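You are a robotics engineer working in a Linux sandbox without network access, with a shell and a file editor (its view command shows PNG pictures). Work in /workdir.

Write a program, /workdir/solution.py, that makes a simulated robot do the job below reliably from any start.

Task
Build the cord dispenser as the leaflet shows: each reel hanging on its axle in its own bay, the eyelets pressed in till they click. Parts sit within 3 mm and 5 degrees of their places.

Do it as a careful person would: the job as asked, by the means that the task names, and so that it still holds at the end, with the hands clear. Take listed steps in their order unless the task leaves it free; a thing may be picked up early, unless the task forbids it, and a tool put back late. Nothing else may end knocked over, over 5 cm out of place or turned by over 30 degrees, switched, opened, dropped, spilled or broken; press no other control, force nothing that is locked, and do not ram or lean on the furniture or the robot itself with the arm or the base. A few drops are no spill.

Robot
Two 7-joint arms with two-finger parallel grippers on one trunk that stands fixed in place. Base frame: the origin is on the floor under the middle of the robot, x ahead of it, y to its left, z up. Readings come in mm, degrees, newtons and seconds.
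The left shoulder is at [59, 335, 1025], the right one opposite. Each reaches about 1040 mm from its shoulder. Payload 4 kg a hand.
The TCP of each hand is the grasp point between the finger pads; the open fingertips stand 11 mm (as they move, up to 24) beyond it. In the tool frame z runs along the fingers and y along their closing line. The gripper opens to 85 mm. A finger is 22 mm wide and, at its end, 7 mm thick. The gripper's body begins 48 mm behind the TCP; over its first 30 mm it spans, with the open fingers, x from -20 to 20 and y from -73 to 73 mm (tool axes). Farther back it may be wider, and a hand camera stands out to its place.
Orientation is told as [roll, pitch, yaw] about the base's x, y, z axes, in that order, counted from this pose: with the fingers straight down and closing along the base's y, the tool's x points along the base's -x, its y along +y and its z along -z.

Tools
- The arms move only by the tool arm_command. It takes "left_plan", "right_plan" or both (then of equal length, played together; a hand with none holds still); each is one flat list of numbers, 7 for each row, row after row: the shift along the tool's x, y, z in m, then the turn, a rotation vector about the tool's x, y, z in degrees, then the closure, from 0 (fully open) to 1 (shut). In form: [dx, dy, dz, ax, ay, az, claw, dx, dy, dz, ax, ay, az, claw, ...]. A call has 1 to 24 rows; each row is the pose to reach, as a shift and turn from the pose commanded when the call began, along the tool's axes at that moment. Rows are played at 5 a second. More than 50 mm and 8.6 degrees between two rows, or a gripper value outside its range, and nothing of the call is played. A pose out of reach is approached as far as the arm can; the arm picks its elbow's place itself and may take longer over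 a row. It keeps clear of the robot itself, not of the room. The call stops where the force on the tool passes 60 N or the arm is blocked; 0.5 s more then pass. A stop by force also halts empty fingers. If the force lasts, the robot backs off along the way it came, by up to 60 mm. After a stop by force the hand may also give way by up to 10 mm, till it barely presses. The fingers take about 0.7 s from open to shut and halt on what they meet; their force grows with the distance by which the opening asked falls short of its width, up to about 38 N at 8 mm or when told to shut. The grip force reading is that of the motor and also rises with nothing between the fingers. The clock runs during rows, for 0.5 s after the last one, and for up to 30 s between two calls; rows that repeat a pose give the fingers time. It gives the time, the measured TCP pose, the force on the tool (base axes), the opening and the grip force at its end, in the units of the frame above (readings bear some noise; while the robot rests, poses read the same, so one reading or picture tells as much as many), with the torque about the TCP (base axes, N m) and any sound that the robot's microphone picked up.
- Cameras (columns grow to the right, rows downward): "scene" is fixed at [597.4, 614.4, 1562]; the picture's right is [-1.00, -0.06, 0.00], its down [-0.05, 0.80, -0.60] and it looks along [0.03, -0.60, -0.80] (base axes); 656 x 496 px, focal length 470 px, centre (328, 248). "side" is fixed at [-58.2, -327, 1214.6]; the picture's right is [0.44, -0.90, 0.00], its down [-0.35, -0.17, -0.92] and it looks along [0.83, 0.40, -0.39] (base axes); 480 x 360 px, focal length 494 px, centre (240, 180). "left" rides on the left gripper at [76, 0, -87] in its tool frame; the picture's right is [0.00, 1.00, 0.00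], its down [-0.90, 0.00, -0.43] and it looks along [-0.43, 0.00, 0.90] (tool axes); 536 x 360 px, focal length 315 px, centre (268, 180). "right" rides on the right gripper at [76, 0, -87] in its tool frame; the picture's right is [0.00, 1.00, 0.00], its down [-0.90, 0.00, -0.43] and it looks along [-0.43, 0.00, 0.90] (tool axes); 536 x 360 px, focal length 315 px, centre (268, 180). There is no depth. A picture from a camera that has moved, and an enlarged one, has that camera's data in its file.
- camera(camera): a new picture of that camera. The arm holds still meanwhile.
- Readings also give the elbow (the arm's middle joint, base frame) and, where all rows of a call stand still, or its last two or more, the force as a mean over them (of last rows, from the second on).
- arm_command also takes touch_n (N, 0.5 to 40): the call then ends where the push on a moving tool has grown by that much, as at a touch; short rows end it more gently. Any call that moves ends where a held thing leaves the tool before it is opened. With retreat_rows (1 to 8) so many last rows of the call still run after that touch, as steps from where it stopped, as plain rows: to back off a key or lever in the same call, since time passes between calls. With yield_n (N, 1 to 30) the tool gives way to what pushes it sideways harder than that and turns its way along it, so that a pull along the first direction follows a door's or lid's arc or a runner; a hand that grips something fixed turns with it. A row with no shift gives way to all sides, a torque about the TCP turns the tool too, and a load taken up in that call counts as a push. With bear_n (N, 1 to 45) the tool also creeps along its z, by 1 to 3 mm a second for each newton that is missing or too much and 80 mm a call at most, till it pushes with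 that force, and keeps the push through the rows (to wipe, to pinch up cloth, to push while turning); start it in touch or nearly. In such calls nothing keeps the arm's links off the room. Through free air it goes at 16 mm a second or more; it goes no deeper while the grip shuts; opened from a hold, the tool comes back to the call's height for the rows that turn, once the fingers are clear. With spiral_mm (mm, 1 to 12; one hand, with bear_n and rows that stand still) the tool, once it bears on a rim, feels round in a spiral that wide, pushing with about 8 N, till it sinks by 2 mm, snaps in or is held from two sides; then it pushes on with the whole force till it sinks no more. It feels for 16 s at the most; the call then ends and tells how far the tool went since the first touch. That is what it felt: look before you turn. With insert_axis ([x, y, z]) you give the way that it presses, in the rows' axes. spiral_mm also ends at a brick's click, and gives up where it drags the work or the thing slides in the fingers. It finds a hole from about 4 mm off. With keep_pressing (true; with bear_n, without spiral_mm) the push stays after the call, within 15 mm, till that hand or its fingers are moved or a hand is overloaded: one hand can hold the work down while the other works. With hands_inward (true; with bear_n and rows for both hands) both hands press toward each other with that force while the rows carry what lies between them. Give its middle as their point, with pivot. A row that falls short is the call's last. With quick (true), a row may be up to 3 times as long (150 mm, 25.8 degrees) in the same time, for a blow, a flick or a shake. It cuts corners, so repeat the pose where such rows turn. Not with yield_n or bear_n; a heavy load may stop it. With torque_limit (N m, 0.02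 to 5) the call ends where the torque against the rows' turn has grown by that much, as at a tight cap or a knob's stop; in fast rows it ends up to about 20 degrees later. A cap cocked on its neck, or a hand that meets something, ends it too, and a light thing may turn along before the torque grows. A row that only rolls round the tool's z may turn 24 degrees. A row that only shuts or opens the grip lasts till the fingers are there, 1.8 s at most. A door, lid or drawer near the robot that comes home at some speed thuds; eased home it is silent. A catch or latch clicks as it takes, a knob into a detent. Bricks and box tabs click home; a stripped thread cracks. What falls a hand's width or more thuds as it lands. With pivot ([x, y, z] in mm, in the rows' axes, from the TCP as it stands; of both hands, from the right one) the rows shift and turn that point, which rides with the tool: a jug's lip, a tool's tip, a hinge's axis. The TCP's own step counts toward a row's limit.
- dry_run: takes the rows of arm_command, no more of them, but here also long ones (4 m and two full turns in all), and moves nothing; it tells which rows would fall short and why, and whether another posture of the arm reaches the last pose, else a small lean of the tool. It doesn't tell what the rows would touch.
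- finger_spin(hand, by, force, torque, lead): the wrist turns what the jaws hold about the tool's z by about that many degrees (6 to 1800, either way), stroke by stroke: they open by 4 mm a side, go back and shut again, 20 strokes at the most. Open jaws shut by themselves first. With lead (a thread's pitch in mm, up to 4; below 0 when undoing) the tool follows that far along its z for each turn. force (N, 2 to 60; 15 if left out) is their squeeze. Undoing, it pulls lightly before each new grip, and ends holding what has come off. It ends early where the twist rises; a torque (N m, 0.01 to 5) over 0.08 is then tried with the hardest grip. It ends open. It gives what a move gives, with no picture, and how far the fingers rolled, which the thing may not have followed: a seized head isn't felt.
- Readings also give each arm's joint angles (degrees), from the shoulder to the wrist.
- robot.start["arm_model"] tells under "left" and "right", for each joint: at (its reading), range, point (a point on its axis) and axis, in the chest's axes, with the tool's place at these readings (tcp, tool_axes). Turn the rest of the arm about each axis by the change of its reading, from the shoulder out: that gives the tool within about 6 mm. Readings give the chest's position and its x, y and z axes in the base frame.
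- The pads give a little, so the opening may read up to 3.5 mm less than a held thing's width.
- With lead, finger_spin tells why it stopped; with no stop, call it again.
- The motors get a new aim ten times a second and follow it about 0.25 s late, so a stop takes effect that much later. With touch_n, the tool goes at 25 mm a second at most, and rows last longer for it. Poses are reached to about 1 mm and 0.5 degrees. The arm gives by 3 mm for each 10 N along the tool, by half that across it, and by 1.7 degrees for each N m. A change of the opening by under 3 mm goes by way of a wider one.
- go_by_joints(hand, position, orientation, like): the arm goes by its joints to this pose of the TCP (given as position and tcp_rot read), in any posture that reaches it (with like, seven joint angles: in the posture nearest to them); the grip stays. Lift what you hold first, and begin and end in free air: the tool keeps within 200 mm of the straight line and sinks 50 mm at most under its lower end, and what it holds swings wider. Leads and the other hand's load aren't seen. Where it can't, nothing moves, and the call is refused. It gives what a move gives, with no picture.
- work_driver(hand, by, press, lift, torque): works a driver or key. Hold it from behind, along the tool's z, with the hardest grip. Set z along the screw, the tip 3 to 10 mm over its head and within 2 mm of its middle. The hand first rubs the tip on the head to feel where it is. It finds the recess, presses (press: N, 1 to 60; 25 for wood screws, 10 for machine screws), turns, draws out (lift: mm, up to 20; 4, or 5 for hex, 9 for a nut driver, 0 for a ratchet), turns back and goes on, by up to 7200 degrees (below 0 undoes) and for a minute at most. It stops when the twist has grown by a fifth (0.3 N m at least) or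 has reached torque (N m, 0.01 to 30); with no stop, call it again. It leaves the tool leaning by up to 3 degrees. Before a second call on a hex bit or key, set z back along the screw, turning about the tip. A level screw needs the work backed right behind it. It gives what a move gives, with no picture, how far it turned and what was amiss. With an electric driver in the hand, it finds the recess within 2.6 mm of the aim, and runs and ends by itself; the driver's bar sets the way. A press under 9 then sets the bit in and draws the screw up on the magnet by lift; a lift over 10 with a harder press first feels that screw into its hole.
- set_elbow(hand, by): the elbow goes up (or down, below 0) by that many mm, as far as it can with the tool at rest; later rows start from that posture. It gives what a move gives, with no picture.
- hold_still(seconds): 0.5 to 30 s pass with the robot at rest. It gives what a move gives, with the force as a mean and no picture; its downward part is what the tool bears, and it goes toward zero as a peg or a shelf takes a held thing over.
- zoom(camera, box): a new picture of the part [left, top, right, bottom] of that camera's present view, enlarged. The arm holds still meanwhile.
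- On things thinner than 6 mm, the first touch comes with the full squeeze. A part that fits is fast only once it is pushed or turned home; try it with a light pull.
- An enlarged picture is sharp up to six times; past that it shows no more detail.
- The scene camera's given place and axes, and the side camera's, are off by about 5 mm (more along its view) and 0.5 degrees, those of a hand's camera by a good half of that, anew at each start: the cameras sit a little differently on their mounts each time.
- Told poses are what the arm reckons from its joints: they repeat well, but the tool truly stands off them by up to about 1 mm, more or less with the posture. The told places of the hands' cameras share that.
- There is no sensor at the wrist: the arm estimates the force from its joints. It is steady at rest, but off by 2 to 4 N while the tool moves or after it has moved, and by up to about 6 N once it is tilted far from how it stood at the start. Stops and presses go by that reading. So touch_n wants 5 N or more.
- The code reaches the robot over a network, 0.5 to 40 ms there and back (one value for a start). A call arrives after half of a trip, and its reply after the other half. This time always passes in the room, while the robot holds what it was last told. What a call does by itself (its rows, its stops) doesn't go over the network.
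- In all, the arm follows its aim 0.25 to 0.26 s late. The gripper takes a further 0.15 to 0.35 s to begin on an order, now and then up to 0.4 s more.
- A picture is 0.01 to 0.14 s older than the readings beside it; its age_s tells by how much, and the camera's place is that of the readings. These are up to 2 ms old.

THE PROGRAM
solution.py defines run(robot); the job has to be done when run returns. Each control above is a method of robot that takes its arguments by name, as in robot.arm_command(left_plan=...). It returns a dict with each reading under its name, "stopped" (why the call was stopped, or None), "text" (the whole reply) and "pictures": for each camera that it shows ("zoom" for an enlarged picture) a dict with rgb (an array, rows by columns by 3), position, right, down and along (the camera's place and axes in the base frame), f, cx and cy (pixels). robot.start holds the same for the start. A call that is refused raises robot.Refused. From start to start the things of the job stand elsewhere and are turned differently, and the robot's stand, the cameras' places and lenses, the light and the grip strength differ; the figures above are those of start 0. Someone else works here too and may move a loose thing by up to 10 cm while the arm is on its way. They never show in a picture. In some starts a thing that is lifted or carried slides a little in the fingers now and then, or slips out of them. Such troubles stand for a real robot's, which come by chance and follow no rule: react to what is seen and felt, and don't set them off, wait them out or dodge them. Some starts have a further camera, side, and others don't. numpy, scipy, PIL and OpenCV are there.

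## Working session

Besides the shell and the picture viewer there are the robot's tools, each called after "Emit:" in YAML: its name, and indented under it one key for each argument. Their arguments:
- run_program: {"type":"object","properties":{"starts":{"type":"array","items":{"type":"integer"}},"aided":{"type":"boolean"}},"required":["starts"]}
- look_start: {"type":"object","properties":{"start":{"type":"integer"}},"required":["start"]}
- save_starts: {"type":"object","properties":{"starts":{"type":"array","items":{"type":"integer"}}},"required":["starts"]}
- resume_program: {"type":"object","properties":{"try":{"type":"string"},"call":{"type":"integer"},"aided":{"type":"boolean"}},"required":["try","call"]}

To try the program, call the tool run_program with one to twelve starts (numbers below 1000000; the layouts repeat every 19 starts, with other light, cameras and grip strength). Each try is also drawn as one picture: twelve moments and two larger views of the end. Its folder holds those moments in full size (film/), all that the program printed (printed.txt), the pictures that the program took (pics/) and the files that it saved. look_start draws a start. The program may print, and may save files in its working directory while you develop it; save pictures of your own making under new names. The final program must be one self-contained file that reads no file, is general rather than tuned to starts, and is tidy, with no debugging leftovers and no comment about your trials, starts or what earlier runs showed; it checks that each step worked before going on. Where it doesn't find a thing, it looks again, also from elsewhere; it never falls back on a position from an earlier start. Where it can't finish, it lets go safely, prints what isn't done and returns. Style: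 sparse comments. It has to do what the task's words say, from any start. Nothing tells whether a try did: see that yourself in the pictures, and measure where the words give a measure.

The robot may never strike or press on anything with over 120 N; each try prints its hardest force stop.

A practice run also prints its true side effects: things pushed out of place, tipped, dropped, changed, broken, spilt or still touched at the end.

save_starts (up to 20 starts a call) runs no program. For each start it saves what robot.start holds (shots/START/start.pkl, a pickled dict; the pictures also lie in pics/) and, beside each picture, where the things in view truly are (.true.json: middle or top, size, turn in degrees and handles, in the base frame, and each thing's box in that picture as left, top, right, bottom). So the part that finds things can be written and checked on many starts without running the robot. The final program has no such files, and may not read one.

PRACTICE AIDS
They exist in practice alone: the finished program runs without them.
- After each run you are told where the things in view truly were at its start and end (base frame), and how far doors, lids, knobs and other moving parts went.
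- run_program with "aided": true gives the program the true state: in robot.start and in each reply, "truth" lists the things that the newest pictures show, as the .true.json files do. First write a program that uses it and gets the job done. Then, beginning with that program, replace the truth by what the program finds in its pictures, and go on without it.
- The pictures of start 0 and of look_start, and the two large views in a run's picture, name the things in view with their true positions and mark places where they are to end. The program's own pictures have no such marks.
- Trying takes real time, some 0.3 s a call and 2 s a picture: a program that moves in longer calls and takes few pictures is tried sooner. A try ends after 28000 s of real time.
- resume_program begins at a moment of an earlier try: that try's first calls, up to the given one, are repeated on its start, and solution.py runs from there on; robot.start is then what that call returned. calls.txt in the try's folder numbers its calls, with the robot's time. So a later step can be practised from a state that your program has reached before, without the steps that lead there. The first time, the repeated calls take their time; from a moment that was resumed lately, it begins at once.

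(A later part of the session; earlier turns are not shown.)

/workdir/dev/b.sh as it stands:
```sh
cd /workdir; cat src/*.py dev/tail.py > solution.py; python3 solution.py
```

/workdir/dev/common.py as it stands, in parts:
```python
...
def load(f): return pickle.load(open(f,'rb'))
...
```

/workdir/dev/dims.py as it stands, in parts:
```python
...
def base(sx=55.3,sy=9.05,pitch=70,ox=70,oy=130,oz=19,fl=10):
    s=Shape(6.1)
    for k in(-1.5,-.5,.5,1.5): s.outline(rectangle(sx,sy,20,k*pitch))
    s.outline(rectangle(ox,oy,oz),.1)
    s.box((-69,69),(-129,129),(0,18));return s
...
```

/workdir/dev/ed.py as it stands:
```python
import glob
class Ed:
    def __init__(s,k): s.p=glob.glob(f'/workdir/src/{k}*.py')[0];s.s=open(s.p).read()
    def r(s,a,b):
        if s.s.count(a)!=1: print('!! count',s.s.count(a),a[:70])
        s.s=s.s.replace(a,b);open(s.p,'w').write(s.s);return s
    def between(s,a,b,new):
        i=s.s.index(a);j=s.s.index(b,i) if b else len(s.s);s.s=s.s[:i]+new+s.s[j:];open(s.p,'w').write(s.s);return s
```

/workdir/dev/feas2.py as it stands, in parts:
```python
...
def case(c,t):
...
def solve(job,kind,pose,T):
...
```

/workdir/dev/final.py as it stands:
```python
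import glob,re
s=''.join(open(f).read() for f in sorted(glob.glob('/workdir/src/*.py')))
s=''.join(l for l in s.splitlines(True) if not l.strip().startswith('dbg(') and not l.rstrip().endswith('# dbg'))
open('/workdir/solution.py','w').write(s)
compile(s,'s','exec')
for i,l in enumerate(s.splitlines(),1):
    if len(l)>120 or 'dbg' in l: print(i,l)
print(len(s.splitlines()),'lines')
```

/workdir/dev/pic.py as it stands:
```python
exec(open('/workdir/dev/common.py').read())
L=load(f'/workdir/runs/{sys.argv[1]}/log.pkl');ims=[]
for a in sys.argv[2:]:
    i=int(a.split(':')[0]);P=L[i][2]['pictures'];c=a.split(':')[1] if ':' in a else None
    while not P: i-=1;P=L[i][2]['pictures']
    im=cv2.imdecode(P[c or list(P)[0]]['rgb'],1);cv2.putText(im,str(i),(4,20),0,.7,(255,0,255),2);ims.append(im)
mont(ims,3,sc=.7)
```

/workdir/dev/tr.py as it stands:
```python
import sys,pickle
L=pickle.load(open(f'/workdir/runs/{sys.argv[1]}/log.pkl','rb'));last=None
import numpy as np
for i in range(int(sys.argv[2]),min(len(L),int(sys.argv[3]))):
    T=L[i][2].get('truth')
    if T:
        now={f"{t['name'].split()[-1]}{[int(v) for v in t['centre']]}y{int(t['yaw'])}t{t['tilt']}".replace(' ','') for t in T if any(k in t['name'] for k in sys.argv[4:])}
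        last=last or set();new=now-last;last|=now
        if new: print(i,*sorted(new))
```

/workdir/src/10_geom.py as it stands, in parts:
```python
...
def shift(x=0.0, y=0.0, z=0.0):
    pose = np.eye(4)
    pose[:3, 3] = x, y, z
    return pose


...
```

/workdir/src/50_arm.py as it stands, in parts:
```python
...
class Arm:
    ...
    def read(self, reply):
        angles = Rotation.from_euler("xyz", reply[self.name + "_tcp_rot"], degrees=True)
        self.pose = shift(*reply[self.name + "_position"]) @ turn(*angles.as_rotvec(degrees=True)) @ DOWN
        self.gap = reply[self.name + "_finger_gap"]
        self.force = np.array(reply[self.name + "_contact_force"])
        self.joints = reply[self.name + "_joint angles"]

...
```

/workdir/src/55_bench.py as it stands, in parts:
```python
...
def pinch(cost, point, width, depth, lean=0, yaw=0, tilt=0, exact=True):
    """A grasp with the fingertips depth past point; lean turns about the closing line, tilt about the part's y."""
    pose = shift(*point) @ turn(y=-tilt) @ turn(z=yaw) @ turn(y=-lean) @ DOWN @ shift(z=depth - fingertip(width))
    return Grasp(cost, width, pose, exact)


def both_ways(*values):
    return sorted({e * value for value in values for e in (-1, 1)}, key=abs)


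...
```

View /workdir/pics/a.png

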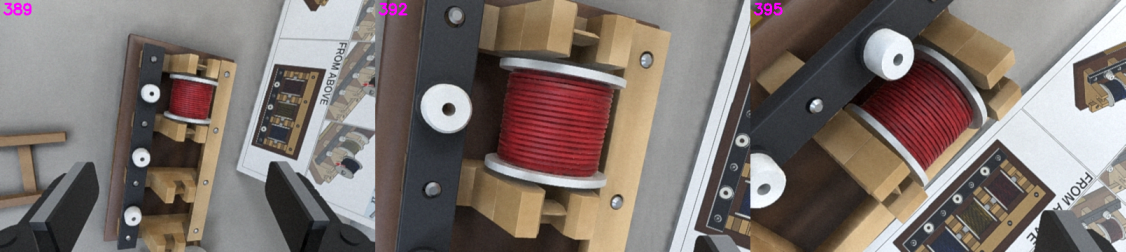

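```bash
cd /workdir && awk -F'[][]' '$2>=280&&$2<=333' runs/021_start227/dbg.txt | sed -E 's/ +/ /g' | cut -c1-120; timeout 100 python3 dev/tr.py 021_start227 296 333 axle red | cut -c1-150 | tail -22; timeout 100 python3 dev/pic.py 021_start227 306 320 322
```

```text
[280] held 0.69 [-0.38 0.06 0.32 0.04 0. 0.87] gap 9.9
[281] see red reel 0.8 [-0.01 0.8 -0. -0. 0. 0.14] [ 686.12 -177.98 776. ] 0.0
[286] in [ -0.54 -48.88 0.89 -0.03 0.2 0.08]
[287] see red reel 0.61 [ 0.03 0.02 0.04 0.04 -0. -0.14] [ 686.15 -177.95 776.04] 0.0
[288] in [ 0.04 -39.9 -0.52 -0.08 0.2 0.12]
[289] see red reel 0.79 [-0.03 -0.05 0.03 -0.02 0. -0.01] [ 686.13 -178.01 776.06] 0.99
[290] in [ 0.28 -22.11 0.19 0.03 -0.3 -0.27]
[291] see red reel 0.8 [ 0.05 0.11 0.05 -0. 0. 0.07] [ 686.16 -177.9 776.11] 1.0
[292] in [-0.28 -2.49 -0.17 0.03 -0.3 0.16]
[293] see red reel 0.65 [ 0.22 -0.25 0.18 0.13 -0. -0.05] [ 686.41 -178.13 776.3 ] 1.0
[295] plan red reel right 5.27 (array([ 686.41, -178.13, 776.3 ]), array([ 3.71, -34.8 , 0. ]), array([459.22, 37.15, 84
[300] see red reel 0.71 [-0.29 -0.1 -0.11 -0.08 0. 0.09] [ 686.13 -178.26 776.19] 0.78
[305] squeeze 62.8
[309] gap 46.0 [ 1.1 -0.4 1. ] [-1.09 -0.02 0.31 0.02 0.1 0.17]
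[316] carried 165.88
[317] held 0.72 [ 0.32 -0.06 -0.23 -0.12 -0. 0.07] gap 46.0
[317] base 0.63 [750.56 23.7 740.45 -0.03 -0.27 -11.91]
[317] off 2.37 [-1.23 1.45 63.64 0.13 0.17 0.35]
[319] held 0.73 [-0.29 0.02 0.02 -0.1 -0. -0.07] gap 46.0
[319] base 0.56 [750.5 23.94 740.52 0.2 -0.07 -11.44]
[319] off 0.83 [-0.2 0.52 33.65 -0.59 -0.15 -0.28]
[321] held 0.77 [-0.06 0.07 0.06 0.2 -0. 0.12] gap 46.0
[321] base 0.58 [750.67 23.69 740.17 0.18 -0.07 -11.38]
[321] off 0.25 [-0.11 0.04 25.24 0.13 0.05 -0.18]
[323] down (0, 0) [ 0.31 -0.26 1.24 0.13 0.05 -0.18] [1. 0.6 0. ]
[326] base 0.63 [750.45 23.6 739.99 0.11 -0.14 -11.7 ]
[326] result 0.37 [ 1.23 -1.22 -3.43 -0.26 -0. 0.99] 4.08
[330] base 0.6 [750.4 23.75 740.06 0.1 -0.05 -11.86]
[330] result 0.44 [ 1.87 -1.77 -4.32 0.2 -0. 0.19] 5.17
[332] base 0.61 [750.38 23.86 740.14 0.16 -0.11 -11.84]
[332] result 0.43 [ 1.96 1.47 -3.95 -0.63 -0. -0.97] 5.23
[332] SETBACK the red reel has not gone home
296 axle[578,-302,761]y-175t90 axle[633,-297,761]y-175t90 axle[686,-180,775]y-174t90 reel[686,-177,776]y-174t90
302 reel[686,-178,776]y-174t90
305 axle[686,-178,775]y-173t90
306 axle[686,-178,775]y-175t90
309 axle[686,-177,775]y-173t90 reel[686,-177,776]y-173t90
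310 axle[687,-177,789]y-173t90 reel[687,-177,790]y-173t90
311 axle[686,-178,807]y-173t90 reel[686,-177,808]y-173t90
312 axle[673,-160,756]y-63t79 reel[700,-130,810]y81t117
313 axle[677,-164,756]y148t82 reel[700,-129,846]y81t117
314 reel[708,-111,847]y67t123
315 reel[708,-111,872]y67t123
316 reel[763,95,867]y166t90
318 reel[764,93,838]y171t90
319 reel[764,94,838]y171t90
320 reel[764,93,829]y166t90
322 reel[764,93,826]y166t90
323 reel[765,93,805]y166t90
324 reel[769,92,787]y168t90
```

View /workdir/pics/a.png

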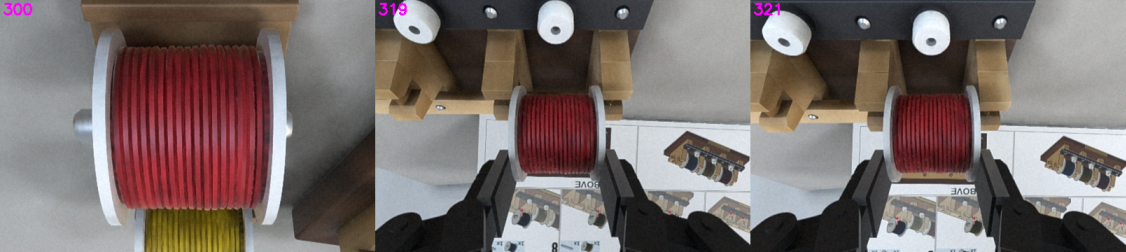

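```bash
cd /workdir && cat dev/jt.py; timeout 100 python3 dev/jt.py 021_start227 266 320 right | awk 'NR%2==0 || NR>38' | cut -c1-150; grep "^\[295" runs/021_start227/dbg.txt | sed -E 's/ +/ /g'
```

```text
exec(open('/workdir/dev/common.py').read())
L=load(f'runs/{sys.argv[1]}/log.pkl')
class R: start=L[0][2]
for p in R.start['pictures'].values(): p['rgb']=cv2.imdecode(p['rgb'],1)
a=Arm(R,sys.argv[4])
for i in range(int(sys.argv[2]),int(sys.argv[3])):
    if 'left_position' in L[i][2]:
        a.read(L[i][2]);print(i,place(a.pose).round(),lean_of(a.pose).round(),round(yaw_of(a.pose)),np.round(a.joints).astype(int),np.round(a.posture(a.pose)).astype(int))
267 [ 472. -471. 1081.] [ 0.  0. -0.] -45 [-26  18 -10  79   3  84 151] [569  89 129]
269 [ 472. -471. 1081.] [ 0.  0. -0.] -45 [-26  18 -10  79   3  84 151] [569  89 129]
271 [ 689. -330.  803.] [-0.  0.  0.] -88 [-1 57 -2 60  2 63 92] [638  70  71]
274 [ 691. -329.  778.] [ 0.  0. -0.] -85 [ 0 59 -1 61  1 60 94] [635  67  73]
276 [ 691. -329.  792.] [-0.  0.  0.] -85 [ 0 58 -1 61  1 62 94] [636  68  73]
278 [ 697. -282.  804.] [ 0.  0. -0.] -84 [ 4 58 -1 58  1 65 91] [647  71  72]
282 [ 696. -274.  793.] [ 0.  0. -0.] -85 [ 4 59 -1 58  1 64 90] [645  70  70]
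284 [ 696. -271.  793.] [ 0.  0. -0.] -85 [ 5 59 -1 58  1 64 89] [645  70  70]
286 [ 694. -262.  794.] [-0.  0.  0.] -85 [ 5 58 -1 58  1 63 89] [644  70  69]
290 [ 692. -236.  794.] [ 0. -0.  0.] -85 [ 8 58 -1 59  1 62 86] [643  69  66]
294 [ 690. -216.  794.] [ 0. -0.  0.] -85 [10 58 -1 59  1 63 84] [644  69  65]
296 [ 691. -229.  859.] [ 0. -0.  0.] -85 [ 8 54 -2 55  2 71 85] [654  76  68]
298 [ 673. -179.  844.] [  4. -35.   0.] 6 [ 22  40   8 104  41   3 128] [462  38  90]
301 [ 673. -180.  814.] [  4. -35.   0.] 6 [ 25  43  13 105  40  -3 126] [458  37  84]
303 [ 673. -180.  814.] [  4. -35.   0.] 6 [ 26  43  13 105  41  -3 126] [459  37  84]
305 [ 680. -180.  786.] [  4. -35.   0.] 6 [ 27  48  16 104  40  -6 126] [464  37  81]
307 [ 674. -180.  818.] [  4. -35.   0.] 6 [ 25  43  13 105  42  -2 126] [459  37  85]
309 [ 672. -180.  814.] [  4. -35.   0.] 6 [ 26  43  13 105  42  -3 125] [457  37  84]
311 [ 672. -180.  846.] [  4. -35.   0.] 6 [ 21  39   7 104  43   3 126] [462  38  91]
312 [ 683. -139.  845.] [  2. -35.   0.] -49 [30 42 13 99 16  7 93] [489  41  38]
313 [ 684. -139.  882.] [  2. -35.   0.] -49 [30 38 13 97 12 12 98] [497  43  44]
314 [ 688. -122.  881.] [  1. -35.   0.] -72 [36 40 19 95  2 14 82] [509  45  22]
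315 [ 688. -122.  905.] [  1. -35.   0.] -72 [36 38 19 93  2 18 82] [514  46  26]
316 [749.  97. 905.] [ -7. -35.   0.] -12 [ 45  65  12  34  19  61 120] [707  72 109]
318 [750.  96. 875.] [ -7. -35.   0.] -12 [ 45  66  12  36  20  58 118] [703  70 106]
[295] plan red reel right 5.27 (array([ 686.41, -178.13, 776.3 ]), array([ 3.71, -34.8 , 0. ]), array([459.22, 37.15, 84.79]), array([699.92, 66.75, 103.43]))
```

```bash
cd /workdir && cat > /tmp/e.py <<'EOF'
exec(open('dev/ed.py').read())
Ed(50).r("180 * (self.joints[5] < 0))","180 * (abs(self.joints[4]) > 100 and self.joints[5] < 0))")
Ed(55).r('''    for tilt in range(0, 360, 30):
        for depth in (6, -1):
            yield pinch(5 - depth / 3, (0, 0, 0), 46, depth, 0, 90, tilt, False)
        for lean in both_ways(40, 55, 75):
            yield pinch(5, (0, -21 * np.sign(lean), 0), 56, 10, lean, 90, tilt, False)
''','''    for tilt, depth in itertools.product([*range(0, 360, 30), *both_ways(8, 15)], (6, -1, -6)):
        yield pinch(5 - depth / 2, (0, 0, 0), 46, depth, 0, 90, tilt, False)
    for tilt, lean in itertools.product(range(0, 360, 30), both_ways(40, 55, 75)):
        yield pinch(5, (0, -21 * np.sign(lean), 0), 56, 10, lean, 90, tilt, False)
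''')
EOF
python3 /tmp/e.py; cat > /tmp/t.py <<'EOF'
import sys;sys.argv=['x']
exec(open('/workdir/dev/feas2.py').read())
for t in range(0,19,2):
  res=[]
  for x,y in ((5,70),(-5,0),(0,-70)):
    job,kind,pose,T=case('reel',t);b=job.bench
    out=solve(job,kind,b.base@shift(x,y,47.5),T);res.append('>'.join(out))
  print(t,res,flush=True)
EOF
timeout 570 python3 /tmp/t.py 2>&1 | tail -12; python3 - <<'EOF'
import pickle,numpy as np,glob
for d in ['018_start123','018_start132']+[x[5:] for x in glob.glob('runs/021_*')]:
    L=pickle.load(open(f'/workdir/runs/{d}/log.pkl','rb'))
    J=np.array([o[a+'_joint angles'] for n,k,o in L if 'left_position' in o for a in('left','right')]).round().astype(int)
    J=np.unique(J[J[:,5]<0][:,4:6]//15*15,axis=0);print(d,J.tolist(),sum(n=='go_by_joints' for n,k,o in L))
EOF
```

```text
0 ['20>2', 'XX', '21>2']
2 ['24>1', 'XX', 'XX']
4 ['22>1', 'XX', '24>3']
6 ['22>1', 'XX', '23>3']
8 ['23>1', 'XX', 'XX']
10 ['24>2', 'XX', '25>4']
12 ['22>1', 'XX', '22>3']
14 ['16>1', 'XX', '22>2']
16 ['22>1', 'XX', '23>2']
18 ['24>1', 'XX', '24>5']
018_start123 [[60, -15], [75, -30], [90, -105], [105, -90], [105, -45], [120, -90], [135, -75], [135, -60], [150, -75], [150, -60], [150, -45]] 0
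018_start132 [[30, -15], [45, -30], [45, -15], [60, -30], [75, -30], [75, -15], [90, -30], [105, -30], [135, -75], [135, -45], [165, -15]] 0
021_start224 [] 0
021_start225 [] 0
021_start223 [] 0
021_start226 [[45, -15], [60, -15]] 0
021_start217 [[30, -15]] 0
021_start227 [[30, -15], [45, -30]] 0
```

```bash
cd /workdir && cat > /tmp/e.py <<'EOF'
exec(open('dev/ed.py').read())
Ed(60).r("for length in (20, 35, 55, 90)","for length in (11, 20, 35, 55, 90)")
EOF
python3 /tmp/e.py; awk -F'[][]' '$2>=372&&$2<=402' runs/021_start223/dbg.txt | sed -E 's/ +/ /g' | cut -c1-120; timeout 100 python3 dev/tr.py 021_start223 370 402 axle | cut -c1-150 | tail -6; echo; awk -F'[][]' '$2>=78&&$2<=97' runs/021_start225/dbg.txt | sed -E 's/ +/ /g' | cut -c1-110; echo;  awk -F'[][]' '$2>=360&&$2<=382' runs/020_start222/dbg.txt | sed -E 's/ +/ /g' | cut -c1-110; echo;  awk -F'[][]' '$2>=125&&$2<=143' runs/020_start210/dbg.txt | sed -E 's/ +/ /g' | cut -c1-110;  timeout 100 python3 dev/tr.py 020_start210 120 134 cheek | cut -c1-150 | tail -6
```

```text
[373] gap 9.6 [ 1.3 1.3 -0.8] [-0.13 -0.15 0.23 0. -0.1 -0.17]
[376] carried 63.96
[378] held 0.3 [-0.51 4.54 -0.6 -0.08 -0. -0.06] gap 9.9
[378] held 0.39 [ 0.59 3.33 -25.84 -0.88 0. -0.45] gap 9.9
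[379] see blue reel 0.65 [ 0.53 -0.49 0.04 -0.01 0. -0.13] [ 545.66 -153.03 776.04] 0.0
[380] TEXT ['stopped in row 2 (right hand): the held thing left the tool; the commanded pose is now the measured one']
[380] SETBACK something has slipped out of the right hand
[380] SETBACK the axle has slipped out of the fingers
[384] candidate 0.5 [ 543.59 -227.57 761.1 -0. -0.07 -179.07]
[394] examine axle 0.75 [ 544.38 -228.96 756.02 0.83 35.24 173.83] True
[394] plan axle right 3.19 (array([ 544.38, -228.96, 756.02]), array([-22.9 , 1.07, 0. ]), array([532.13, 73.85, 25.52])
[398] see axle 0.7 [ 0.06 0.38 0.17 0. -0. 0.03] [ 544.45 -228.55 756.03] 0.79
[400] gap 9.9 [0.2 1.1 0. ] [ 0.31 -0.35 0.56 -0.11 0.08 -0.04]
377 axle[544,-230,757]y-117t64
378 axle[544,-229,756]y-125t67
379 axle[544,-229,756]y-130t67 rest[596,-292,750]y-107t0
399 axle[544,-229,756]y-131t68
400 axle[545,-229,756]y-136t68 rest[595,-292,750]y-106t0
401 axle[545,-228,769]y-136t68

[79] base 0.64 [732.45 31.74 739.52 -0.11 0.25 2.02]
[79] result 0.47 [ 3. -0.59 10.37 0.41 -5.03 -0.39] 15.53
[85] push [724.4 -4.7 848.3] [-0.6 -0.3 3.8]
[86] push [724.3 -4.7 848.3] [-1.3 -1.1 8. ]
[90] base 0.68 [732.27 32.23 739.57 0. 0.18 2.03]
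[90] result 0.54 [-3.71 -0.24 9.38 0.32 -1.67 0.18] 11.96
[94] base 0.66 [732.42 31.98 739.56 -0.04 0.2 2.04]
[94] result 0.43 [ 0.84 -0.49 15.85 0.33 -1.86 -0.27] 17.72
[96] base 0.64 [732.39 31.8 739.51 -0.02 0.23 2.01]
[96] result 0.41 [ 0.09 -0.05 4.65 0.29 -2.8 0.44] 7.5
[96] SETBACK the cheek has not gone home

[361] held 0.82 [-0.01 -0.04 -0.05 -0.18 -0. -0.02] gap 45.8
[361] base 0.63 [763.46 15.89 739.55 -0.02 -0.12 2.17]
[361] off 0.64 [-0.39 -0.27 24.98 -0.26 0.02 0.11]
[363] down (0, 0) [-0.21 0.53 1.68 -0.26 0.02 0.11] [1.7 1. 0.6]
[366] base 0.63 [763.21 16.04 739.61 0.02 -0.13 2.17]
[366] result 0.74 [ 0.12 0.21 -0.88 0.16 0. 0.14] 1.01
[366] plan axle right 1.84 (array([ 653.24, -288.78, 761. ]), array([ 0., -0., 0.]), array([595.93, 61.82, 61.
[370] see axle 0.11 [ 0.96 -4.03 -0.01 -0. -0. -3.04] [ 654.08 -292.84 760.99] 0.77
[370] SETBACK the axle is not where it was
[374] candidate 0.5 [ 653.29 -304.02 760.69 -0. -0.07 175.58]

[127] base 0.77 [756.66 36.43 741.12 -0. -0.14 -8.09]
[127] result 0.57 [-1.44 -0.29 0.18 0.06 1.75 -0.01] 2.33
[127] plan cheek None inf None
[127] rearrange cheek left 13.45 [577.87 268.22 740. -0. -0. -1.07] [37.08 -0.68 0. ] [-54.99 1.03 0. ]
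[132] see cheek 0.24 [ 0.05 -0.06 0.41 0.01 -0.16 0.02] [572.41 278.54 751.73] 0.95
[132] SETBACK the cheek is not where it was
[136] candidate 0.5 [573.08 279.1 750.14 89.98 0.09 0.16]
[143] examine cheek 0.63 [572.7 278.63 749. 90. 0.12 0.12] True
[143] plan cheek None inf None
[143] rearrange cheek left 13.19 [577.87 268.22 740. -0. -0. -1.07] [35. 0.09 -0. ] [-54.99 1.03 0. ]
120 cheek[572,245,749]y-90t90 cheek[742,-67,783]y-98t0 cheek[752,2,783]y-98t0 cheek[770,142,798]y-98t1
121 cheek[770,140,796]y-98t1
122 cheek[771,140,784]y-98t1
123 cheek[771,140,783]y-98t0
```

```bash
cd /workdir && python3 dev/final.py; python3 dev/unused.py; sh dev/b.sh; rm -rf /tmp/src_bak7; cp -r src /tmp/src_bak7; df -h /workdir | tail -1
```

```text
1813 lines
unused ['run']
undefined set()
/dev/vda        252G   11G   71G  13% /
```

Emit:
run_program:
  starts: [217,227,228,229,230,231,232,233,234,235,236,237]
  aided: true

```text
start 217: the program ran to its end; ended at 622 s after 440 calls; force stops 0; side effects: none; picture: runs/022_start217/film.png
truly, at the start (base frame, mm): dispenser base middle [767.0, 32.0, 750.0], turned -65.0 degrees; side cheek middle [611.0, 225.0, 775.0], turned -94.0 degrees; side cheek middle [598.0, 294.0, 775.0], turned -92.0 degrees; side cheek middle [770.0, 221.0, 775.0], turned -92.0 degrees; side cheek middle [743.0, 291.0, 775.0], turned -91.0 degrees; steel axle middle [614.0, -268.0, 761.0], turned -177.0 degrees; red reel middle [718.0, -181.0, 776.0], turned 179.0 degrees; steel axle middle [669.0, -265.0, 761.0], turned -177.0 degrees; yellow reel middle [803.0, -182.0, 776.0], turned 179.0 degrees; steel axle middle [724.0, -262.0, 761.0], turned -177.0 degrees; blue reel middle [633.0, -179.0, 776.0], turned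 179.0 degrees; guide rail middle [522.0, 58.0, 759.0], turned -89.0 degrees; tie rail middle [576.0, 59.0, 757.0], turned -89.0 degrees; cord eyelet middle [627.0, 344.0, 755.0], turned -64.0 degrees; cord eyelet middle [672.0, 365.0, 755.0], turned -64.0 degrees; cord eyelet middle [717.0, 387.0, 755.0], turned -64.0 degrees
truly, at the end (base frame, mm): dispenser base middle [768.0, 32.0, 750.0], turned -65.0 degrees; side cheek middle [812.0, -63.0, 783.0], turned -65.0 degrees; side cheek middle [753.0, 64.0, 783.0], turned -65.0 degrees; side cheek middle [783.0, 0.0, 783.0], turned -65.0 degrees; side cheek middle [724.0, 127.0, 783.0], turned -65.0 degrees; steel axle middle [798.0, -31.0, 804.0], turned -155.0 degrees; red reel middle [738.0, 96.0, 803.0], turned -155.0 degrees; steel axle middle [768.0, 33.0, 804.0], turned -156.0 degrees; yellow reel middle [768.0, 32.0, 803.0], turned -156.0 degrees; steel axle middle [739.0, 96.0, 804.0], turned -155.0 degrees; blue reel middle [797.0, -31.0, 803.0], turned -155.0 degrees; guide rail middle [726.0, 13.0, 785.0], turned -65.0 degrees; tie rail middle [809.0, 50.0, 783.0], turned -65.0 degrees; cord eyelet middle [756.0, -50.0, 793.0], turned -82.0 degrees; cord eyelet middle [697.0, 77.0, 793.0], turned -81.0 degrees; cord eyelet middle [726.0, 13.0, 793.0], turned -102.0 degrees

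start 227: the program ran to its end; ended at 574 s after 414 calls; force stops 0; side effects: none; picture: runs/022_start227/film.png
truly, at the start (base frame, mm): dispenser base middle [750.0, 25.0, 750.0], turned -102.0 degrees; side cheek middle [618.0, 210.0, 775.0], turned -87.0 degrees; side cheek middle [625.0, 262.0, 775.0], turned -93.0 degrees; side cheek middle [778.0, 217.0, 775.0], turned -88.0 degrees; side cheek middle [767.0, 264.0, 775.0], turned -85.0 degrees; steel axle middle [578.0, -302.0, 761.0], turned -175.0 degrees; red reel middle [686.0, -177.0, 776.0], turned -174.0 degrees; steel axle middle [632.0, -297.0, 761.0], turned -175.0 degrees; yellow reel middle [771.0, -168.0, 776.0], turned -174.0 degrees; steel axle middle [687.0, -293.0, 761.0], turned -175.0 degrees; blue reel middle [602.0, -186.0, 776.0], turned -174.0 degrees; guide rail middle [558.0, 22.0, 759.0], turned -92.0 degrees; tie rail middle [612.0, 20.0, 757.0], turned -92.0 degrees; cord eyelet middle [578.0, 333.0, 755.0], turned -82.0 degrees; cord eyelet middle [628.0, 340.0, 755.0], turned -82.0 degrees; cord eyelet middle [677.0, 347.0, 755.0], turned -82.0 degrees
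truly, at the end (base frame, mm): dispenser base middle [750.0, 25.0, 750.0], turned -102.0 degrees; side cheek middle [743.0, -10.0, 783.0], turned -102.0 degrees; side cheek middle [728.0, -78.0, 783.0], turned -102.0 degrees; side cheek middle [757.0, 59.0, 783.0], turned -102.0 degrees; side cheek middle [771.0, 128.0, 783.0], turned -102.0 degrees; steel axle middle [735.0, -44.0, 804.0], turned 168.0 degrees; red reel middle [763.0, 93.0, 803.0], turned 169.0 degrees; yellow reel middle [750.0, 24.0, 803.0], turned 169.0 degrees; blue reel middle [736.0, -43.0, 803.0], turned -12.0 degrees; guide rail middle [705.0, 34.0, 785.0], turned -102.0 degrees; tie rail middle [794.0, 15.0, 783.0], turned -102.0 degrees; cord eyelet middle [705.0, 34.0, 793.0], turned -92.0 degrees; cord eyelet middle [719.0, 102.0, 793.0], turned -81.0 degrees; cord eyelet middle [691.0, -35.0, 793.0], turned -102.0 degrees; eyelet block middle [628.0, 340.0, 747.0], turned -82.0 degrees; axle rest middle [633.0, -297.0, 750.0], turned -85.0 degrees

start 228: the program ran to its end; ended at 678 s after 461 calls; force stops 0; side effects: none; picture: runs/022_start228/film.png
truly, at the start (base frame, mm): dispenser base middle [717.0, 20.0, 750.0], turned -87.0 degrees; side cheek middle [617.0, 215.0, 775.0], turned -102.0 degrees; side cheek middle [611.0, 274.0, 775.0], turned -87.0 degrees; side cheek middle [861.0, 216.0, 775.0], turned -83.0 degrees; side cheek middle [864.0, 268.0, 775.0], turned -96.0 degrees; steel axle middle [623.0, -275.0, 761.0], turned -176.0 degrees; red reel middle [638.0, -178.0, 776.0], turned -177.0 degrees; steel axle middle [678.0, -271.0, 761.0], turned -176.0 degrees; yellow reel middle [722.0, -173.0, 776.0], turned -177.0 degrees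; steel axle middle [733.0, -267.0, 761.0], turned -176.0 degrees; blue reel middle [553.0, -183.0, 776.0], turned -177.0 degrees; guide rail middle [528.0, 57.0, 759.0], turned -94.0 degrees; tie rail middle [582.0, 53.0, 757.0], turned -94.0 degrees; cord eyelet middle [649.0, 411.0, 755.0], turned -115.0 degrees; cord eyelet middle [695.0, 391.0, 755.0], turned -115.0 degrees; cord eyelet middle [740.0, 370.0, 755.0], turned -115.0 degrees
truly, at the end (base frame, mm): dispenser base middle [717.0, 20.0, 750.0], turned -87.0 degrees; side cheek middle [715.0, 55.0, 783.0], turned -87.0 degrees; side cheek middle [718.0, -15.0, 783.0], turned -87.0 degrees; side cheek middle [722.0, -85.0, 783.0], turned -87.0 degrees; side cheek middle [711.0, 125.0, 783.0], turned -87.0 degrees; steel axle middle [721.0, -49.0, 804.0], turned -177.0 degrees; red reel middle [713.0, 90.0, 803.0], turned -177.0 degrees; steel axle middle [717.0, 20.0, 804.0], turned -177.0 degrees; yellow reel middle [716.0, 20.0, 803.0], turned -176.0 degrees; steel axle middle [713.0, 90.0, 804.0], turned -177.0 degrees; blue reel middle [720.0, -50.0, 803.0], turned -178.0 degrees; guide rail middle [671.0, 18.0, 785.0], turned -87.0 degrees; tie rail middle [762.0, 22.0, 783.0], turned -87.0 degrees; cord eyelet middle [667.0, 88.0, 793.0], turned 142.0 degrees; cord eyelet middle [675.0, -52.0, 793.0], turned -140.0 degrees; cord eyelet middle [671.0, 18.0, 793.0], turned -146.0 degrees

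start 229: the program ran to its end; ended at 619 s after 435 calls; force stops 0; side effects: none; picture: runs/022_start229/film.png
truly, at the start (base frame, mm): dispenser base middle [757.0, 37.0, 750.0], turned -98.0 degrees; side cheek middle [598.0, 184.0, 775.0], turned -70.0 degrees; side cheek middle [578.0, 269.0, 775.0], turned -91.0 degrees; side cheek middle [737.0, 216.0, 775.0], turned -98.0 degrees; side cheek middle [770.0, 281.0, 775.0], turned -96.0 degrees; steel axle middle [677.0, -274.0, 761.0], turned 169.0 degrees; red reel middle [680.0, -179.0, 776.0], turned -177.0 degrees; steel axle middle [731.0, -285.0, 761.0], turned 169.0 degrees; yellow reel middle [765.0, -174.0, 776.0], turned -177.0 degrees; steel axle middle [785.0, -296.0, 761.0], turned 169.0 degrees; blue reel middle [595.0, -184.0, 776.0], turned -177.0 degrees; guide rail middle [545.0, 21.0, 759.0], turned -98.0 degrees; tie rail middle [599.0, 13.0, 757.0], turned -98.0 degrees; cord eyelet middle [665.0, 377.0, 755.0], turned -79.0 degrees; cord eyelet middle [714.0, 386.0, 755.0], turned -79.0 degrees; cord eyelet middle [764.0, 395.0, 755.0], turned -79.0 degrees
truly, at the end (base frame, mm): dispenser base middle [757.0, 37.0, 750.0], turned -98.0 degrees; side cheek middle [742.0, -67.0, 783.0], turned -98.0 degrees; side cheek middle [752.0, 2.0, 783.0], turned -98.0 degrees; side cheek middle [762.0, 71.0, 783.0], turned -98.0 degrees; side cheek middle [772.0, 141.0, 783.0], turned -98.0 degrees; steel axle middle [758.0, 37.0, 804.0], turned 172.0 degrees; red reel middle [768.0, 107.0, 803.0], turned 172.0 degrees; steel axle middle [768.0, 106.0, 804.0], turned 172.0 degrees; yellow reel middle [758.0, 37.0, 803.0], turned 172.0 degrees; steel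 axle middle [748.0, -33.0, 804.0], turned 172.0 degrees; blue reel middle [748.0, -32.0, 803.0], turned 172.0 degrees; guide rail middle [713.0, 43.0, 785.0], turned -98.0 degrees; tie rail middle [802.0, 31.0, 783.0], turned -98.0 degrees; cord eyelet middle [713.0, 43.0, 793.0], turned -117.0 degrees; cord eyelet middle [723.0, 112.0, 793.0], turned -91.0 degrees; cord eyelet middle [703.0, -26.0, 793.0], turned -122.0 degrees

start 230: the program ran to its end; ended at 744 s after 532 calls; force stops 0; side effects: none; picture: runs/022_start230/film.png
truly, at the start (base frame, mm): dispenser base middle [764.0, 43.0, 750.0], turned -94.0 degrees; side cheek middle [587.0, 190.0, 775.0], turned -89.0 degrees; side cheek middle [579.0, 257.0, 775.0], turned -88.0 degrees; side cheek middle [722.0, 218.0, 775.0], turned -83.0 degrees; side cheek middle [767.0, 276.0, 775.0], turned -95.0 degrees; steel axle middle [609.0, -301.0, 761.0], turned -166.0 degrees; red reel middle [721.0, -160.0, 776.0], turned -172.0 degrees; steel axle middle [663.0, -288.0, 761.0], turned -166.0 degrees; yellow reel middle [805.0, -148.0, 776.0], turned -172.0 degrees; steel axle middle [716.0, -275.0, 761.0], turned -166.0 degrees; blue reel middle [637.0, -172.0, 776.0], turned -172.0 degrees; guide rail middle [564.0, 38.0, 759.0], turned -99.0 degrees; tie rail middle [617.0, 29.0, 757.0], turned -99.0 degrees; cord eyelet middle [602.0, 377.0, 755.0], turned -111.0 degrees; cord eyelet middle [648.0, 359.0, 755.0], turned -111.0 degrees; cord eyelet middle [695.0, 341.0, 755.0], turned -111.0 degrees
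truly, at the end (base frame, mm): dispenser base middle [764.0, 43.0, 750.0], turned -94.0 degrees; side cheek middle [758.0, -62.0, 783.0], turned -94.0 degrees; side cheek middle [766.0, 78.0, 783.0], turned -94.0 degrees; side cheek middle [762.0, 8.0, 783.0], turned -94.0 degrees; side cheek middle [771.0, 147.0, 783.0], turned -94.0 degrees; steel axle middle [760.0, -26.0, 804.0], turned -3.0 degrees; red reel middle [769.0, 113.0, 803.0], turned 177.0 degrees; steel axle middle [764.0, 44.0, 804.0], turned 176.0 degrees; yellow reel middle [764.0, 43.0, 803.0], turned 176.0 degrees; steel axle middle [769.0, 114.0, 804.0], turned 177.0 degrees; blue reel middle [760.0, -27.0, 803.0], turned 177.0 degrees; guide rail middle [719.0, 46.0, 785.0], turned -94.0 degrees; tie rail middle [810.0, 40.0, 783.0], turned -94.0 degrees; cord eyelet middle [724.0, 116.0, 793.0], turned -120.0 degrees; cord eyelet middle [719.0, 46.0, 793.0], turned -122.0 degrees; cord eyelet middle [715.0, -24.0, 793.0], turned -156.0 degrees

start 231: the program ran to its end; ended at 605 s after 429 calls; force stops 0; side effects: none; picture: runs/022_start231/film.png
truly, at the start (base frame, mm): dispenser base middle [730.0, 45.0, 750.0], turned -94.0 degrees; side cheek middle [599.0, 229.0, 775.0], turned -92.0 degrees; side cheek middle [583.0, 288.0, 775.0], turned -94.0 degrees; side cheek middle [758.0, 216.0, 775.0], turned -79.0 degrees; side cheek middle [820.0, 288.0, 775.0], turned -84.0 degrees; steel axle middle [632.0, -304.0, 761.0], turned -169.0 degrees; red reel middle [625.0, -174.0, 776.0], turned -173.0 degrees; steel axle middle [686.0, -294.0, 761.0], turned -169.0 degrees; yellow reel middle [710.0, -163.0, 776.0], turned -173.0 degrees; steel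 axle middle [740.0, -283.0, 761.0], turned -169.0 degrees; blue reel middle [541.0, -184.0, 776.0], turned -173.0 degrees; guide rail middle [532.0, 53.0, 759.0], turned -83.0 degrees; tie rail middle [586.0, 60.0, 757.0], turned -83.0 degrees; cord eyelet middle [670.0, 399.0, 755.0], turned -124.0 degrees; cord eyelet middle [712.0, 371.0, 755.0], turned -124.0 degrees; cord eyelet middle [753.0, 343.0, 755.0], turned -124.0 degrees
truly, at the end (base frame, mm): dispenser base middle [731.0, 45.0, 750.0], turned -95.0 degrees; side cheek middle [733.0, 80.0, 783.0], turned -94.0 degrees; side cheek middle [727.0, 10.0, 783.0], turned -94.0 degrees; side cheek middle [722.0, -59.0, 783.0], turned -94.0 degrees; side cheek middle [739.0, 150.0, 783.0], turned -94.0 degrees; steel axle middle [725.0, -24.0, 804.0], turned 175.0 degrees; red reel middle [736.0, 114.0, 803.0], turned 175.0 degrees; yellow reel middle [730.0, 45.0, 803.0], turned 175.0 degrees; steel axle middle [736.0, 115.0, 804.0], turned 175.0 degrees; blue reel middle [725.0, -24.0, 803.0], turned 175.0 degrees; guide rail middle [685.0, 48.0, 785.0], turned -95.0 degrees; tie rail middle [775.0, 42.0, 783.0], turned -94.0 degrees; cord eyelet middle [685.0, 48.0, 793.0], turned -142.0 degrees; cord eyelet middle [680.0, -22.0, 793.0], turned -158.0 degrees; cord eyelet middle [691.0, 118.0, 793.0], turned -144.0 degrees; eyelet block middle [712.0, 371.0, 747.0], turned -124.0 degrees

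start 232: the program ran to its end; ended at 622 s after 447 calls; force stops 0; side effects: none; picture: runs/022_start232/film.png
truly, at the start (base frame, mm): dispenser base middle [732.0, 47.0, 750.0], turned -89.0 degrees; side cheek middle [577.0, 190.0, 775.0], turned -103.0 degrees; side cheek middle [583.0, 270.0, 775.0], turned -82.0 degrees; side cheek middle [732.0, 229.0, 775.0], turned -96.0 degrees; side cheek middle [741.0, 278.0, 775.0], turned -94.0 degrees; steel axle middle [585.0, -255.0, 761.0], turned 178.0 degrees; red reel middle [701.0, -169.0, 776.0], turned 177.0 degrees; steel axle middle [640.0, -257.0, 761.0], turned 178.0 degrees; yellow reel middle [786.0, -173.0, 776.0], turned 177.0 degrees; steel axle middle [695.0, -259.0, 761.0], turned 178.0 degrees; blue reel middle [616.0, -165.0, 776.0], turned 177.0 degrees; guide rail middle [558.0, 24.0, 759.0], turned -100.0 degrees; tie rail middle [611.0, 15.0, 757.0], turned -100.0 degrees; cord eyelet middle [586.0, 358.0, 755.0], turned -73.0 degrees; cord eyelet middle [633.0, 372.0, 755.0], turned -73.0 degrees; cord eyelet middle [681.0, 387.0, 755.0], turned -73.0 degrees
truly, at the end (base frame, mm): dispenser base middle [732.0, 47.0, 750.0], turned -89.0 degrees; side cheek middle [733.0, -57.0, 783.0], turned -89.0 degrees; side cheek middle [732.0, 13.0, 783.0], turned -89.0 degrees; side cheek middle [731.0, 83.0, 783.0], turned -89.0 degrees; side cheek middle [731.0, 153.0, 783.0], turned -89.0 degrees; steel axle middle [733.0, -23.0, 804.0], turned -179.0 degrees; red reel middle [730.0, 118.0, 803.0], turned -179.0 degrees; yellow reel middle [732.0, 48.0, 803.0], turned -179.0 degrees; steel axle middle [730.0, 118.0, 804.0], turned -179.0 degrees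; blue reel middle [733.0, -22.0, 803.0], turned -178.0 degrees; guide rail middle [686.0, 47.0, 785.0], turned -89.0 degrees; tie rail middle [776.0, 49.0, 783.0], turned -89.0 degrees; cord eyelet middle [686.0, 47.0, 793.0], turned -77.0 degrees; cord eyelet middle [685.0, 117.0, 793.0], turned -85.0 degrees; cord eyelet middle [687.0, -23.0, 793.0], turned -99.0 degrees; eyelet block middle [633.0, 372.0, 747.0], turned -73.0 degrees

start 233: the program ran to its end; ended at 564 s after 401 calls; force stops 0; side effects: none; picture: runs/022_start233/film.png
truly, at the start (base frame, mm): dispenser base middle [741.0, 30.0, 750.0], turned -104.0 degrees; side cheek middle [618.0, 218.0, 775.0], turned -76.0 degrees; side cheek middle [576.0, 277.0, 775.0], turned -88.0 degrees; side cheek middle [748.0, 208.0, 775.0], turned -82.0 degrees; side cheek middle [718.0, 281.0, 775.0], turned -79.0 degrees; steel axle middle [560.0, -288.0, 761.0], turned 177.0 degrees; red reel middle [669.0, -178.0, 776.0], turned 173.0 degrees; steel axle middle [615.0, -291.0, 761.0], turned 177.0 degrees; yellow reel middle [753.0, -189.0, 776.0], turned 173.0 degrees; steel axle middle [669.0, -294.0, 761.0], turned 177.0 degrees; blue reel middle [584.0, -167.0, 776.0], turned 173.0 degrees; guide rail middle [557.0, 51.0, 759.0], turned -90.0 degrees; tie rail middle [611.0, 51.0, 757.0], turned -90.0 degrees; cord eyelet middle [582.0, 381.0, 755.0], turned -98.0 degrees; cord eyelet middle [632.0, 374.0, 755.0], turned -98.0 degrees; cord eyelet middle [681.0, 367.0, 755.0], turned -98.0 degrees
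truly, at the end (base frame, mm): dispenser base middle [741.0, 30.0, 750.0], turned -104.0 degrees; side cheek middle [750.0, 64.0, 783.0], turned -104.0 degrees; side cheek middle [733.0, -4.0, 783.0], turned -104.0 degrees; side cheek middle [716.0, -72.0, 783.0], turned -104.0 degrees; side cheek middle [766.0, 132.0, 783.0], turned -104.0 degrees; steel axle middle [725.0, -39.0, 804.0], turned 166.0 degrees; red reel middle [758.0, 97.0, 803.0], turned 166.0 degrees; yellow reel middle [741.0, 30.0, 803.0], turned 166.0 degrees; steel axle middle [758.0, 97.0, 804.0], turned 166.0 degrees; blue reel middle [725.0, -38.0, 803.0], turned 166.0 degrees; guide rail middle [697.0, 40.0, 785.0], turned -104.0 degrees; tie rail middle [785.0, 20.0, 783.0], turned -104.0 degrees; cord eyelet middle [713.0, 108.0, 793.0], turned -107.0 degrees; cord eyelet middle [680.0, -28.0, 793.0], turned -114.0 degrees; cord eyelet middle [697.0, 40.0, 793.0], turned -115.0 degrees; eyelet block middle [632.0, 374.0, 747.0], turned -98.0 degrees

start 234: the program ran to its end; ended at 629 s after 444 calls; force stops 0; side effects: none; picture: runs/022_start234/film.png
truly, at the start (base frame, mm): dispenser base middle [730.0, 27.0, 750.0], turned -92.0 degrees; side cheek middle [576.0, 170.0, 775.0], turned -102.0 degrees; side cheek middle [608.0, 268.0, 775.0], turned -100.0 degrees; side cheek middle [744.0, 202.0, 775.0], turned -81.0 degrees; side cheek middle [800.0, 264.0, 775.0], turned -71.0 degrees; steel axle middle [592.0, -265.0, 761.0], turned 153.0 degrees; red reel middle [721.0, -180.0, 776.0], turned 177.0 degrees; steel axle middle [641.0, -290.0, 761.0], turned 153.0 degrees; yellow reel middle [806.0, -185.0, 776.0], turned 177.0 degrees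; steel axle middle [690.0, -315.0, 761.0], turned 153.0 degrees; blue reel middle [636.0, -175.0, 776.0], turned 177.0 degrees; guide rail middle [526.0, -6.0, 759.0], turned -91.0 degrees; tie rail middle [580.0, -7.0, 757.0], turned -91.0 degrees; cord eyelet middle [636.0, 354.0, 755.0], turned -60.0 degrees; cord eyelet middle [679.0, 379.0, 755.0], turned -60.0 degrees; cord eyelet middle [722.0, 404.0, 755.0], turned -60.0 degrees
truly, at the end (base frame, mm): dispenser base middle [730.0, 27.0, 750.0], turned -91.0 degrees; side cheek middle [731.0, 61.0, 783.0], turned -91.0 degrees; side cheek middle [733.0, 131.0, 783.0], turned -91.0 degrees; side cheek middle [729.0, -9.0, 783.0], turned -91.0 degrees; side cheek middle [727.0, -78.0, 783.0], turned -91.0 degrees; steel axle middle [728.0, -44.0, 804.0], turned 178.0 degrees; red reel middle [731.0, 96.0, 803.0], turned 178.0 degrees; steel axle middle [730.0, 26.0, 804.0], turned -1.0 degrees; yellow reel middle [730.0, 26.0, 803.0], turned -1.0 degrees; steel axle middle [731.0, 96.0, 804.0], turned 178.0 degrees; blue reel middle [728.0, -43.0, 803.0], turned -2.0 degrees; guide rail middle [684.0, 28.0, 785.0], turned -92.0 degrees; tie rail middle [775.0, 26.0, 783.0], turned -92.0 degrees; cord eyelet middle [684.0, 28.0, 793.0], turned -68.0 degrees; cord eyelet middle [686.0, 98.0, 793.0], turned -80.0 degrees; cord eyelet middle [682.0, -42.0, 793.0], turned -98.0 degrees

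start 235: the program ran to its end; ended at 582 s after 415 calls; force stops 0; side effects: none; picture: runs/022_start235/film.png
truly, at the start (base frame, mm): dispenser base middle [723.0, 44.0, 750.0], turned -94.0 degrees; side cheek middle [564.0, 200.0, 775.0], turned -100.0 degrees; side cheek middle [623.0, 266.0, 775.0], turned -93.0 degrees; side cheek middle [838.0, 209.0, 775.0], turned -89.0 degrees; side cheek middle [793.0, 272.0, 775.0], turned -84.0 degrees; steel axle middle [642.0, -284.0, 761.0], turned 168.0 degrees; red reel middle [670.0, -171.0, 776.0], turned 179.0 degrees; steel axle middle [696.0, -295.0, 761.0], turned 168.0 degrees; yellow reel middle [755.0, -172.0, 776.0], turned 179.0 degrees; steel axle middle [749.0, -307.0, 761.0], turned 168.0 degrees; blue reel middle [585.0, -169.0, 776.0], turned 179.0 degrees; guide rail middle [556.0, 14.0, 759.0], turned -88.0 degrees; tie rail middle [610.0, 15.0, 757.0], turned -88.0 degrees; cord eyelet middle [618.0, 326.0, 755.0], turned -81.0 degrees; cord eyelet middle [667.0, 334.0, 755.0], turned -81.0 degrees; cord eyelet middle [717.0, 342.0, 755.0], turned -81.0 degrees
truly, at the end (base frame, mm): dispenser base middle [723.0, 44.0, 750.0], turned -94.0 degrees; side cheek middle [721.0, 9.0, 783.0], turned -94.0 degrees; side cheek middle [716.0, -60.0, 783.0], turned -94.0 degrees; side cheek middle [726.0, 79.0, 783.0], turned -94.0 degrees; side cheek middle [731.0, 149.0, 783.0], turned -94.0 degrees; steel axle middle [719.0, -25.0, 804.0], turned 176.0 degrees; red reel middle [728.0, 114.0, 803.0], turned 176.0 degrees; yellow reel middle [724.0, 44.0, 803.0], turned 176.0 degrees; steel axle middle [728.0, 114.0, 804.0], turned 176.0 degrees; blue reel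 middle [719.0, -25.0, 803.0], turned 176.0 degrees; guide rail middle [678.0, 47.0, 785.0], turned -94.0 degrees; tie rail middle [768.0, 41.0, 783.0], turned -94.0 degrees; cord eyelet middle [683.0, 117.0, 793.0], turned -78.0 degrees; cord eyelet middle [678.0, 47.0, 793.0], turned -101.0 degrees; cord eyelet middle [673.0, -23.0, 793.0], turned -119.0 degrees; eyelet block middle [667.0, 334.0, 747.0], turned -81.0 degrees

start 236: the program ran to its end; ended at 582 s after 413 calls; force stops 0; side effects: none; picture: runs/022_start236/film.png
truly, at the start (base frame, mm): dispenser base middle [767.0, 32.0, 750.0], turned -65.0 degrees; side cheek middle [611.0, 225.0, 775.0], turned -94.0 degrees; side cheek middle [598.0, 294.0, 775.0], turned -92.0 degrees; side cheek middle [770.0, 221.0, 775.0], turned -92.0 degrees; side cheek middle [743.0, 291.0, 775.0], turned -91.0 degrees; steel axle middle [614.0, -268.0, 761.0], turned -177.0 degrees; red reel middle [718.0, -181.0, 776.0], turned 179.0 degrees; steel axle middle [669.0, -265.0, 761.0], turned -177.0 degrees; yellow reel middle [803.0, -182.0, 776.0], turned 179.0 degrees; steel axle middle [724.0, -262.0, 761.0], turned -177.0 degrees; blue reel middle [633.0, -179.0, 776.0], turned 179.0 degrees; guide rail middle [522.0, 58.0, 759.0], turned -89.0 degrees; tie rail middle [576.0, 59.0, 757.0], turned -89.0 degrees; cord eyelet middle [627.0, 344.0, 755.0], turned -64.0 degrees; cord eyelet middle [672.0, 365.0, 755.0], turned -64.0 degrees; cord eyelet middle [717.0, 387.0, 755.0], turned -64.0 degrees
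truly, at the end (base frame, mm): dispenser base middle [767.0, 32.0, 750.0], turned -65.0 degrees; side cheek middle [812.0, -63.0, 783.0], turned -65.0 degrees; side cheek middle [753.0, 64.0, 783.0], turned -65.0 degrees; side cheek middle [782.0, 0.0, 783.0], turned -65.0 degrees; side cheek middle [723.0, 127.0, 783.0], turned -65.0 degrees; steel axle middle [798.0, -32.0, 804.0], turned -155.0 degrees; red reel middle [738.0, 95.0, 803.0], turned -155.0 degrees; yellow reel middle [767.0, 33.0, 803.0], turned -155.0 degrees; blue reel middle [798.0, -31.0, 803.0], turned 25.0 degrees; guide rail middle [726.0, 13.0, 785.0], turned -65.0 degrees; tie rail middle [809.0, 51.0, 783.0], turned -65.0 degrees; cord eyelet middle [726.0, 13.0, 793.0], turned -86.0 degrees; cord eyelet middle [696.0, 76.0, 793.0], turned -81.0 degrees; cord eyelet middle [756.0, -50.0, 793.0], turned -101.0 degrees; eyelet block middle [672.0, 366.0, 747.0], turned -64.0 degrees; axle rest middle [669.0, -265.0, 750.0], turned -87.0 degrees

start 237: the program ran to its end; ended at 622 s after 437 calls; force stops 0; side effects: none; picture: runs/022_start237/film.png
truly, at the start (base frame, mm): dispenser base middle [764.0, 49.0, 750.0], turned -86.0 degrees; side cheek middle [586.0, 200.0, 775.0], turned -101.0 degrees; side cheek middle [609.0, 271.0, 775.0], turned -101.0 degrees; side cheek middle [783.0, 225.0, 775.0], turned -85.0 degrees; side cheek middle [782.0, 290.0, 775.0], turned -91.0 degrees; steel axle middle [604.0, -270.0, 761.0], turned 180.0 degrees; red reel middle [625.0, -159.0, 776.0], turned 171.0 degrees; steel axle middle [659.0, -270.0, 761.0], turned 180.0 degrees; yellow reel middle [709.0, -171.0, 776.0], turned 171.0 degrees; steel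 axle middle [714.0, -270.0, 761.0], turned 180.0 degrees; blue reel middle [541.0, -146.0, 776.0], turned 171.0 degrees; guide rail middle [560.0, 36.0, 759.0], turned -88.0 degrees; tie rail middle [614.0, 39.0, 757.0], turned -88.0 degrees; cord eyelet middle [665.0, 336.0, 755.0], turned -81.0 degrees; cord eyelet middle [714.0, 344.0, 755.0], turned -81.0 degrees; cord eyelet middle [764.0, 351.0, 755.0], turned -81.0 degrees
truly, at the end (base frame, mm): dispenser base middle [764.0, 49.0, 750.0], turned -86.0 degrees; side cheek middle [766.0, 13.0, 783.0], turned -86.0 degrees; side cheek middle [762.0, 83.0, 783.0], turned -86.0 degrees; side cheek middle [771.0, -56.0, 783.0], turned -86.0 degrees; side cheek middle [757.0, 153.0, 783.0], turned -86.0 degrees; steel axle middle [769.0, -22.0, 804.0], turned -176.0 degrees; red reel middle [759.0, 118.0, 803.0], turned -176.0 degrees; steel axle middle [763.0, 48.0, 804.0], turned 4.0 degrees; yellow reel middle [763.0, 48.0, 803.0], turned 4.0 degrees; steel axle middle [760.0, 118.0, 804.0], turned -176.0 degrees; blue reel middle [769.0, -21.0, 803.0], turned -176.0 degrees; guide rail middle [718.0, 45.0, 785.0], turned -86.0 degrees; tie rail middle [809.0, 51.0, 783.0], turned -86.0 degrees; cord eyelet middle [718.0, 45.0, 793.0], turned -93.0 degrees; cord eyelet middle [714.0, 115.0, 793.0], turned -99.0 degrees; cord eyelet middle [723.0, -25.0, 793.0], turned -102.0 degrees
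```

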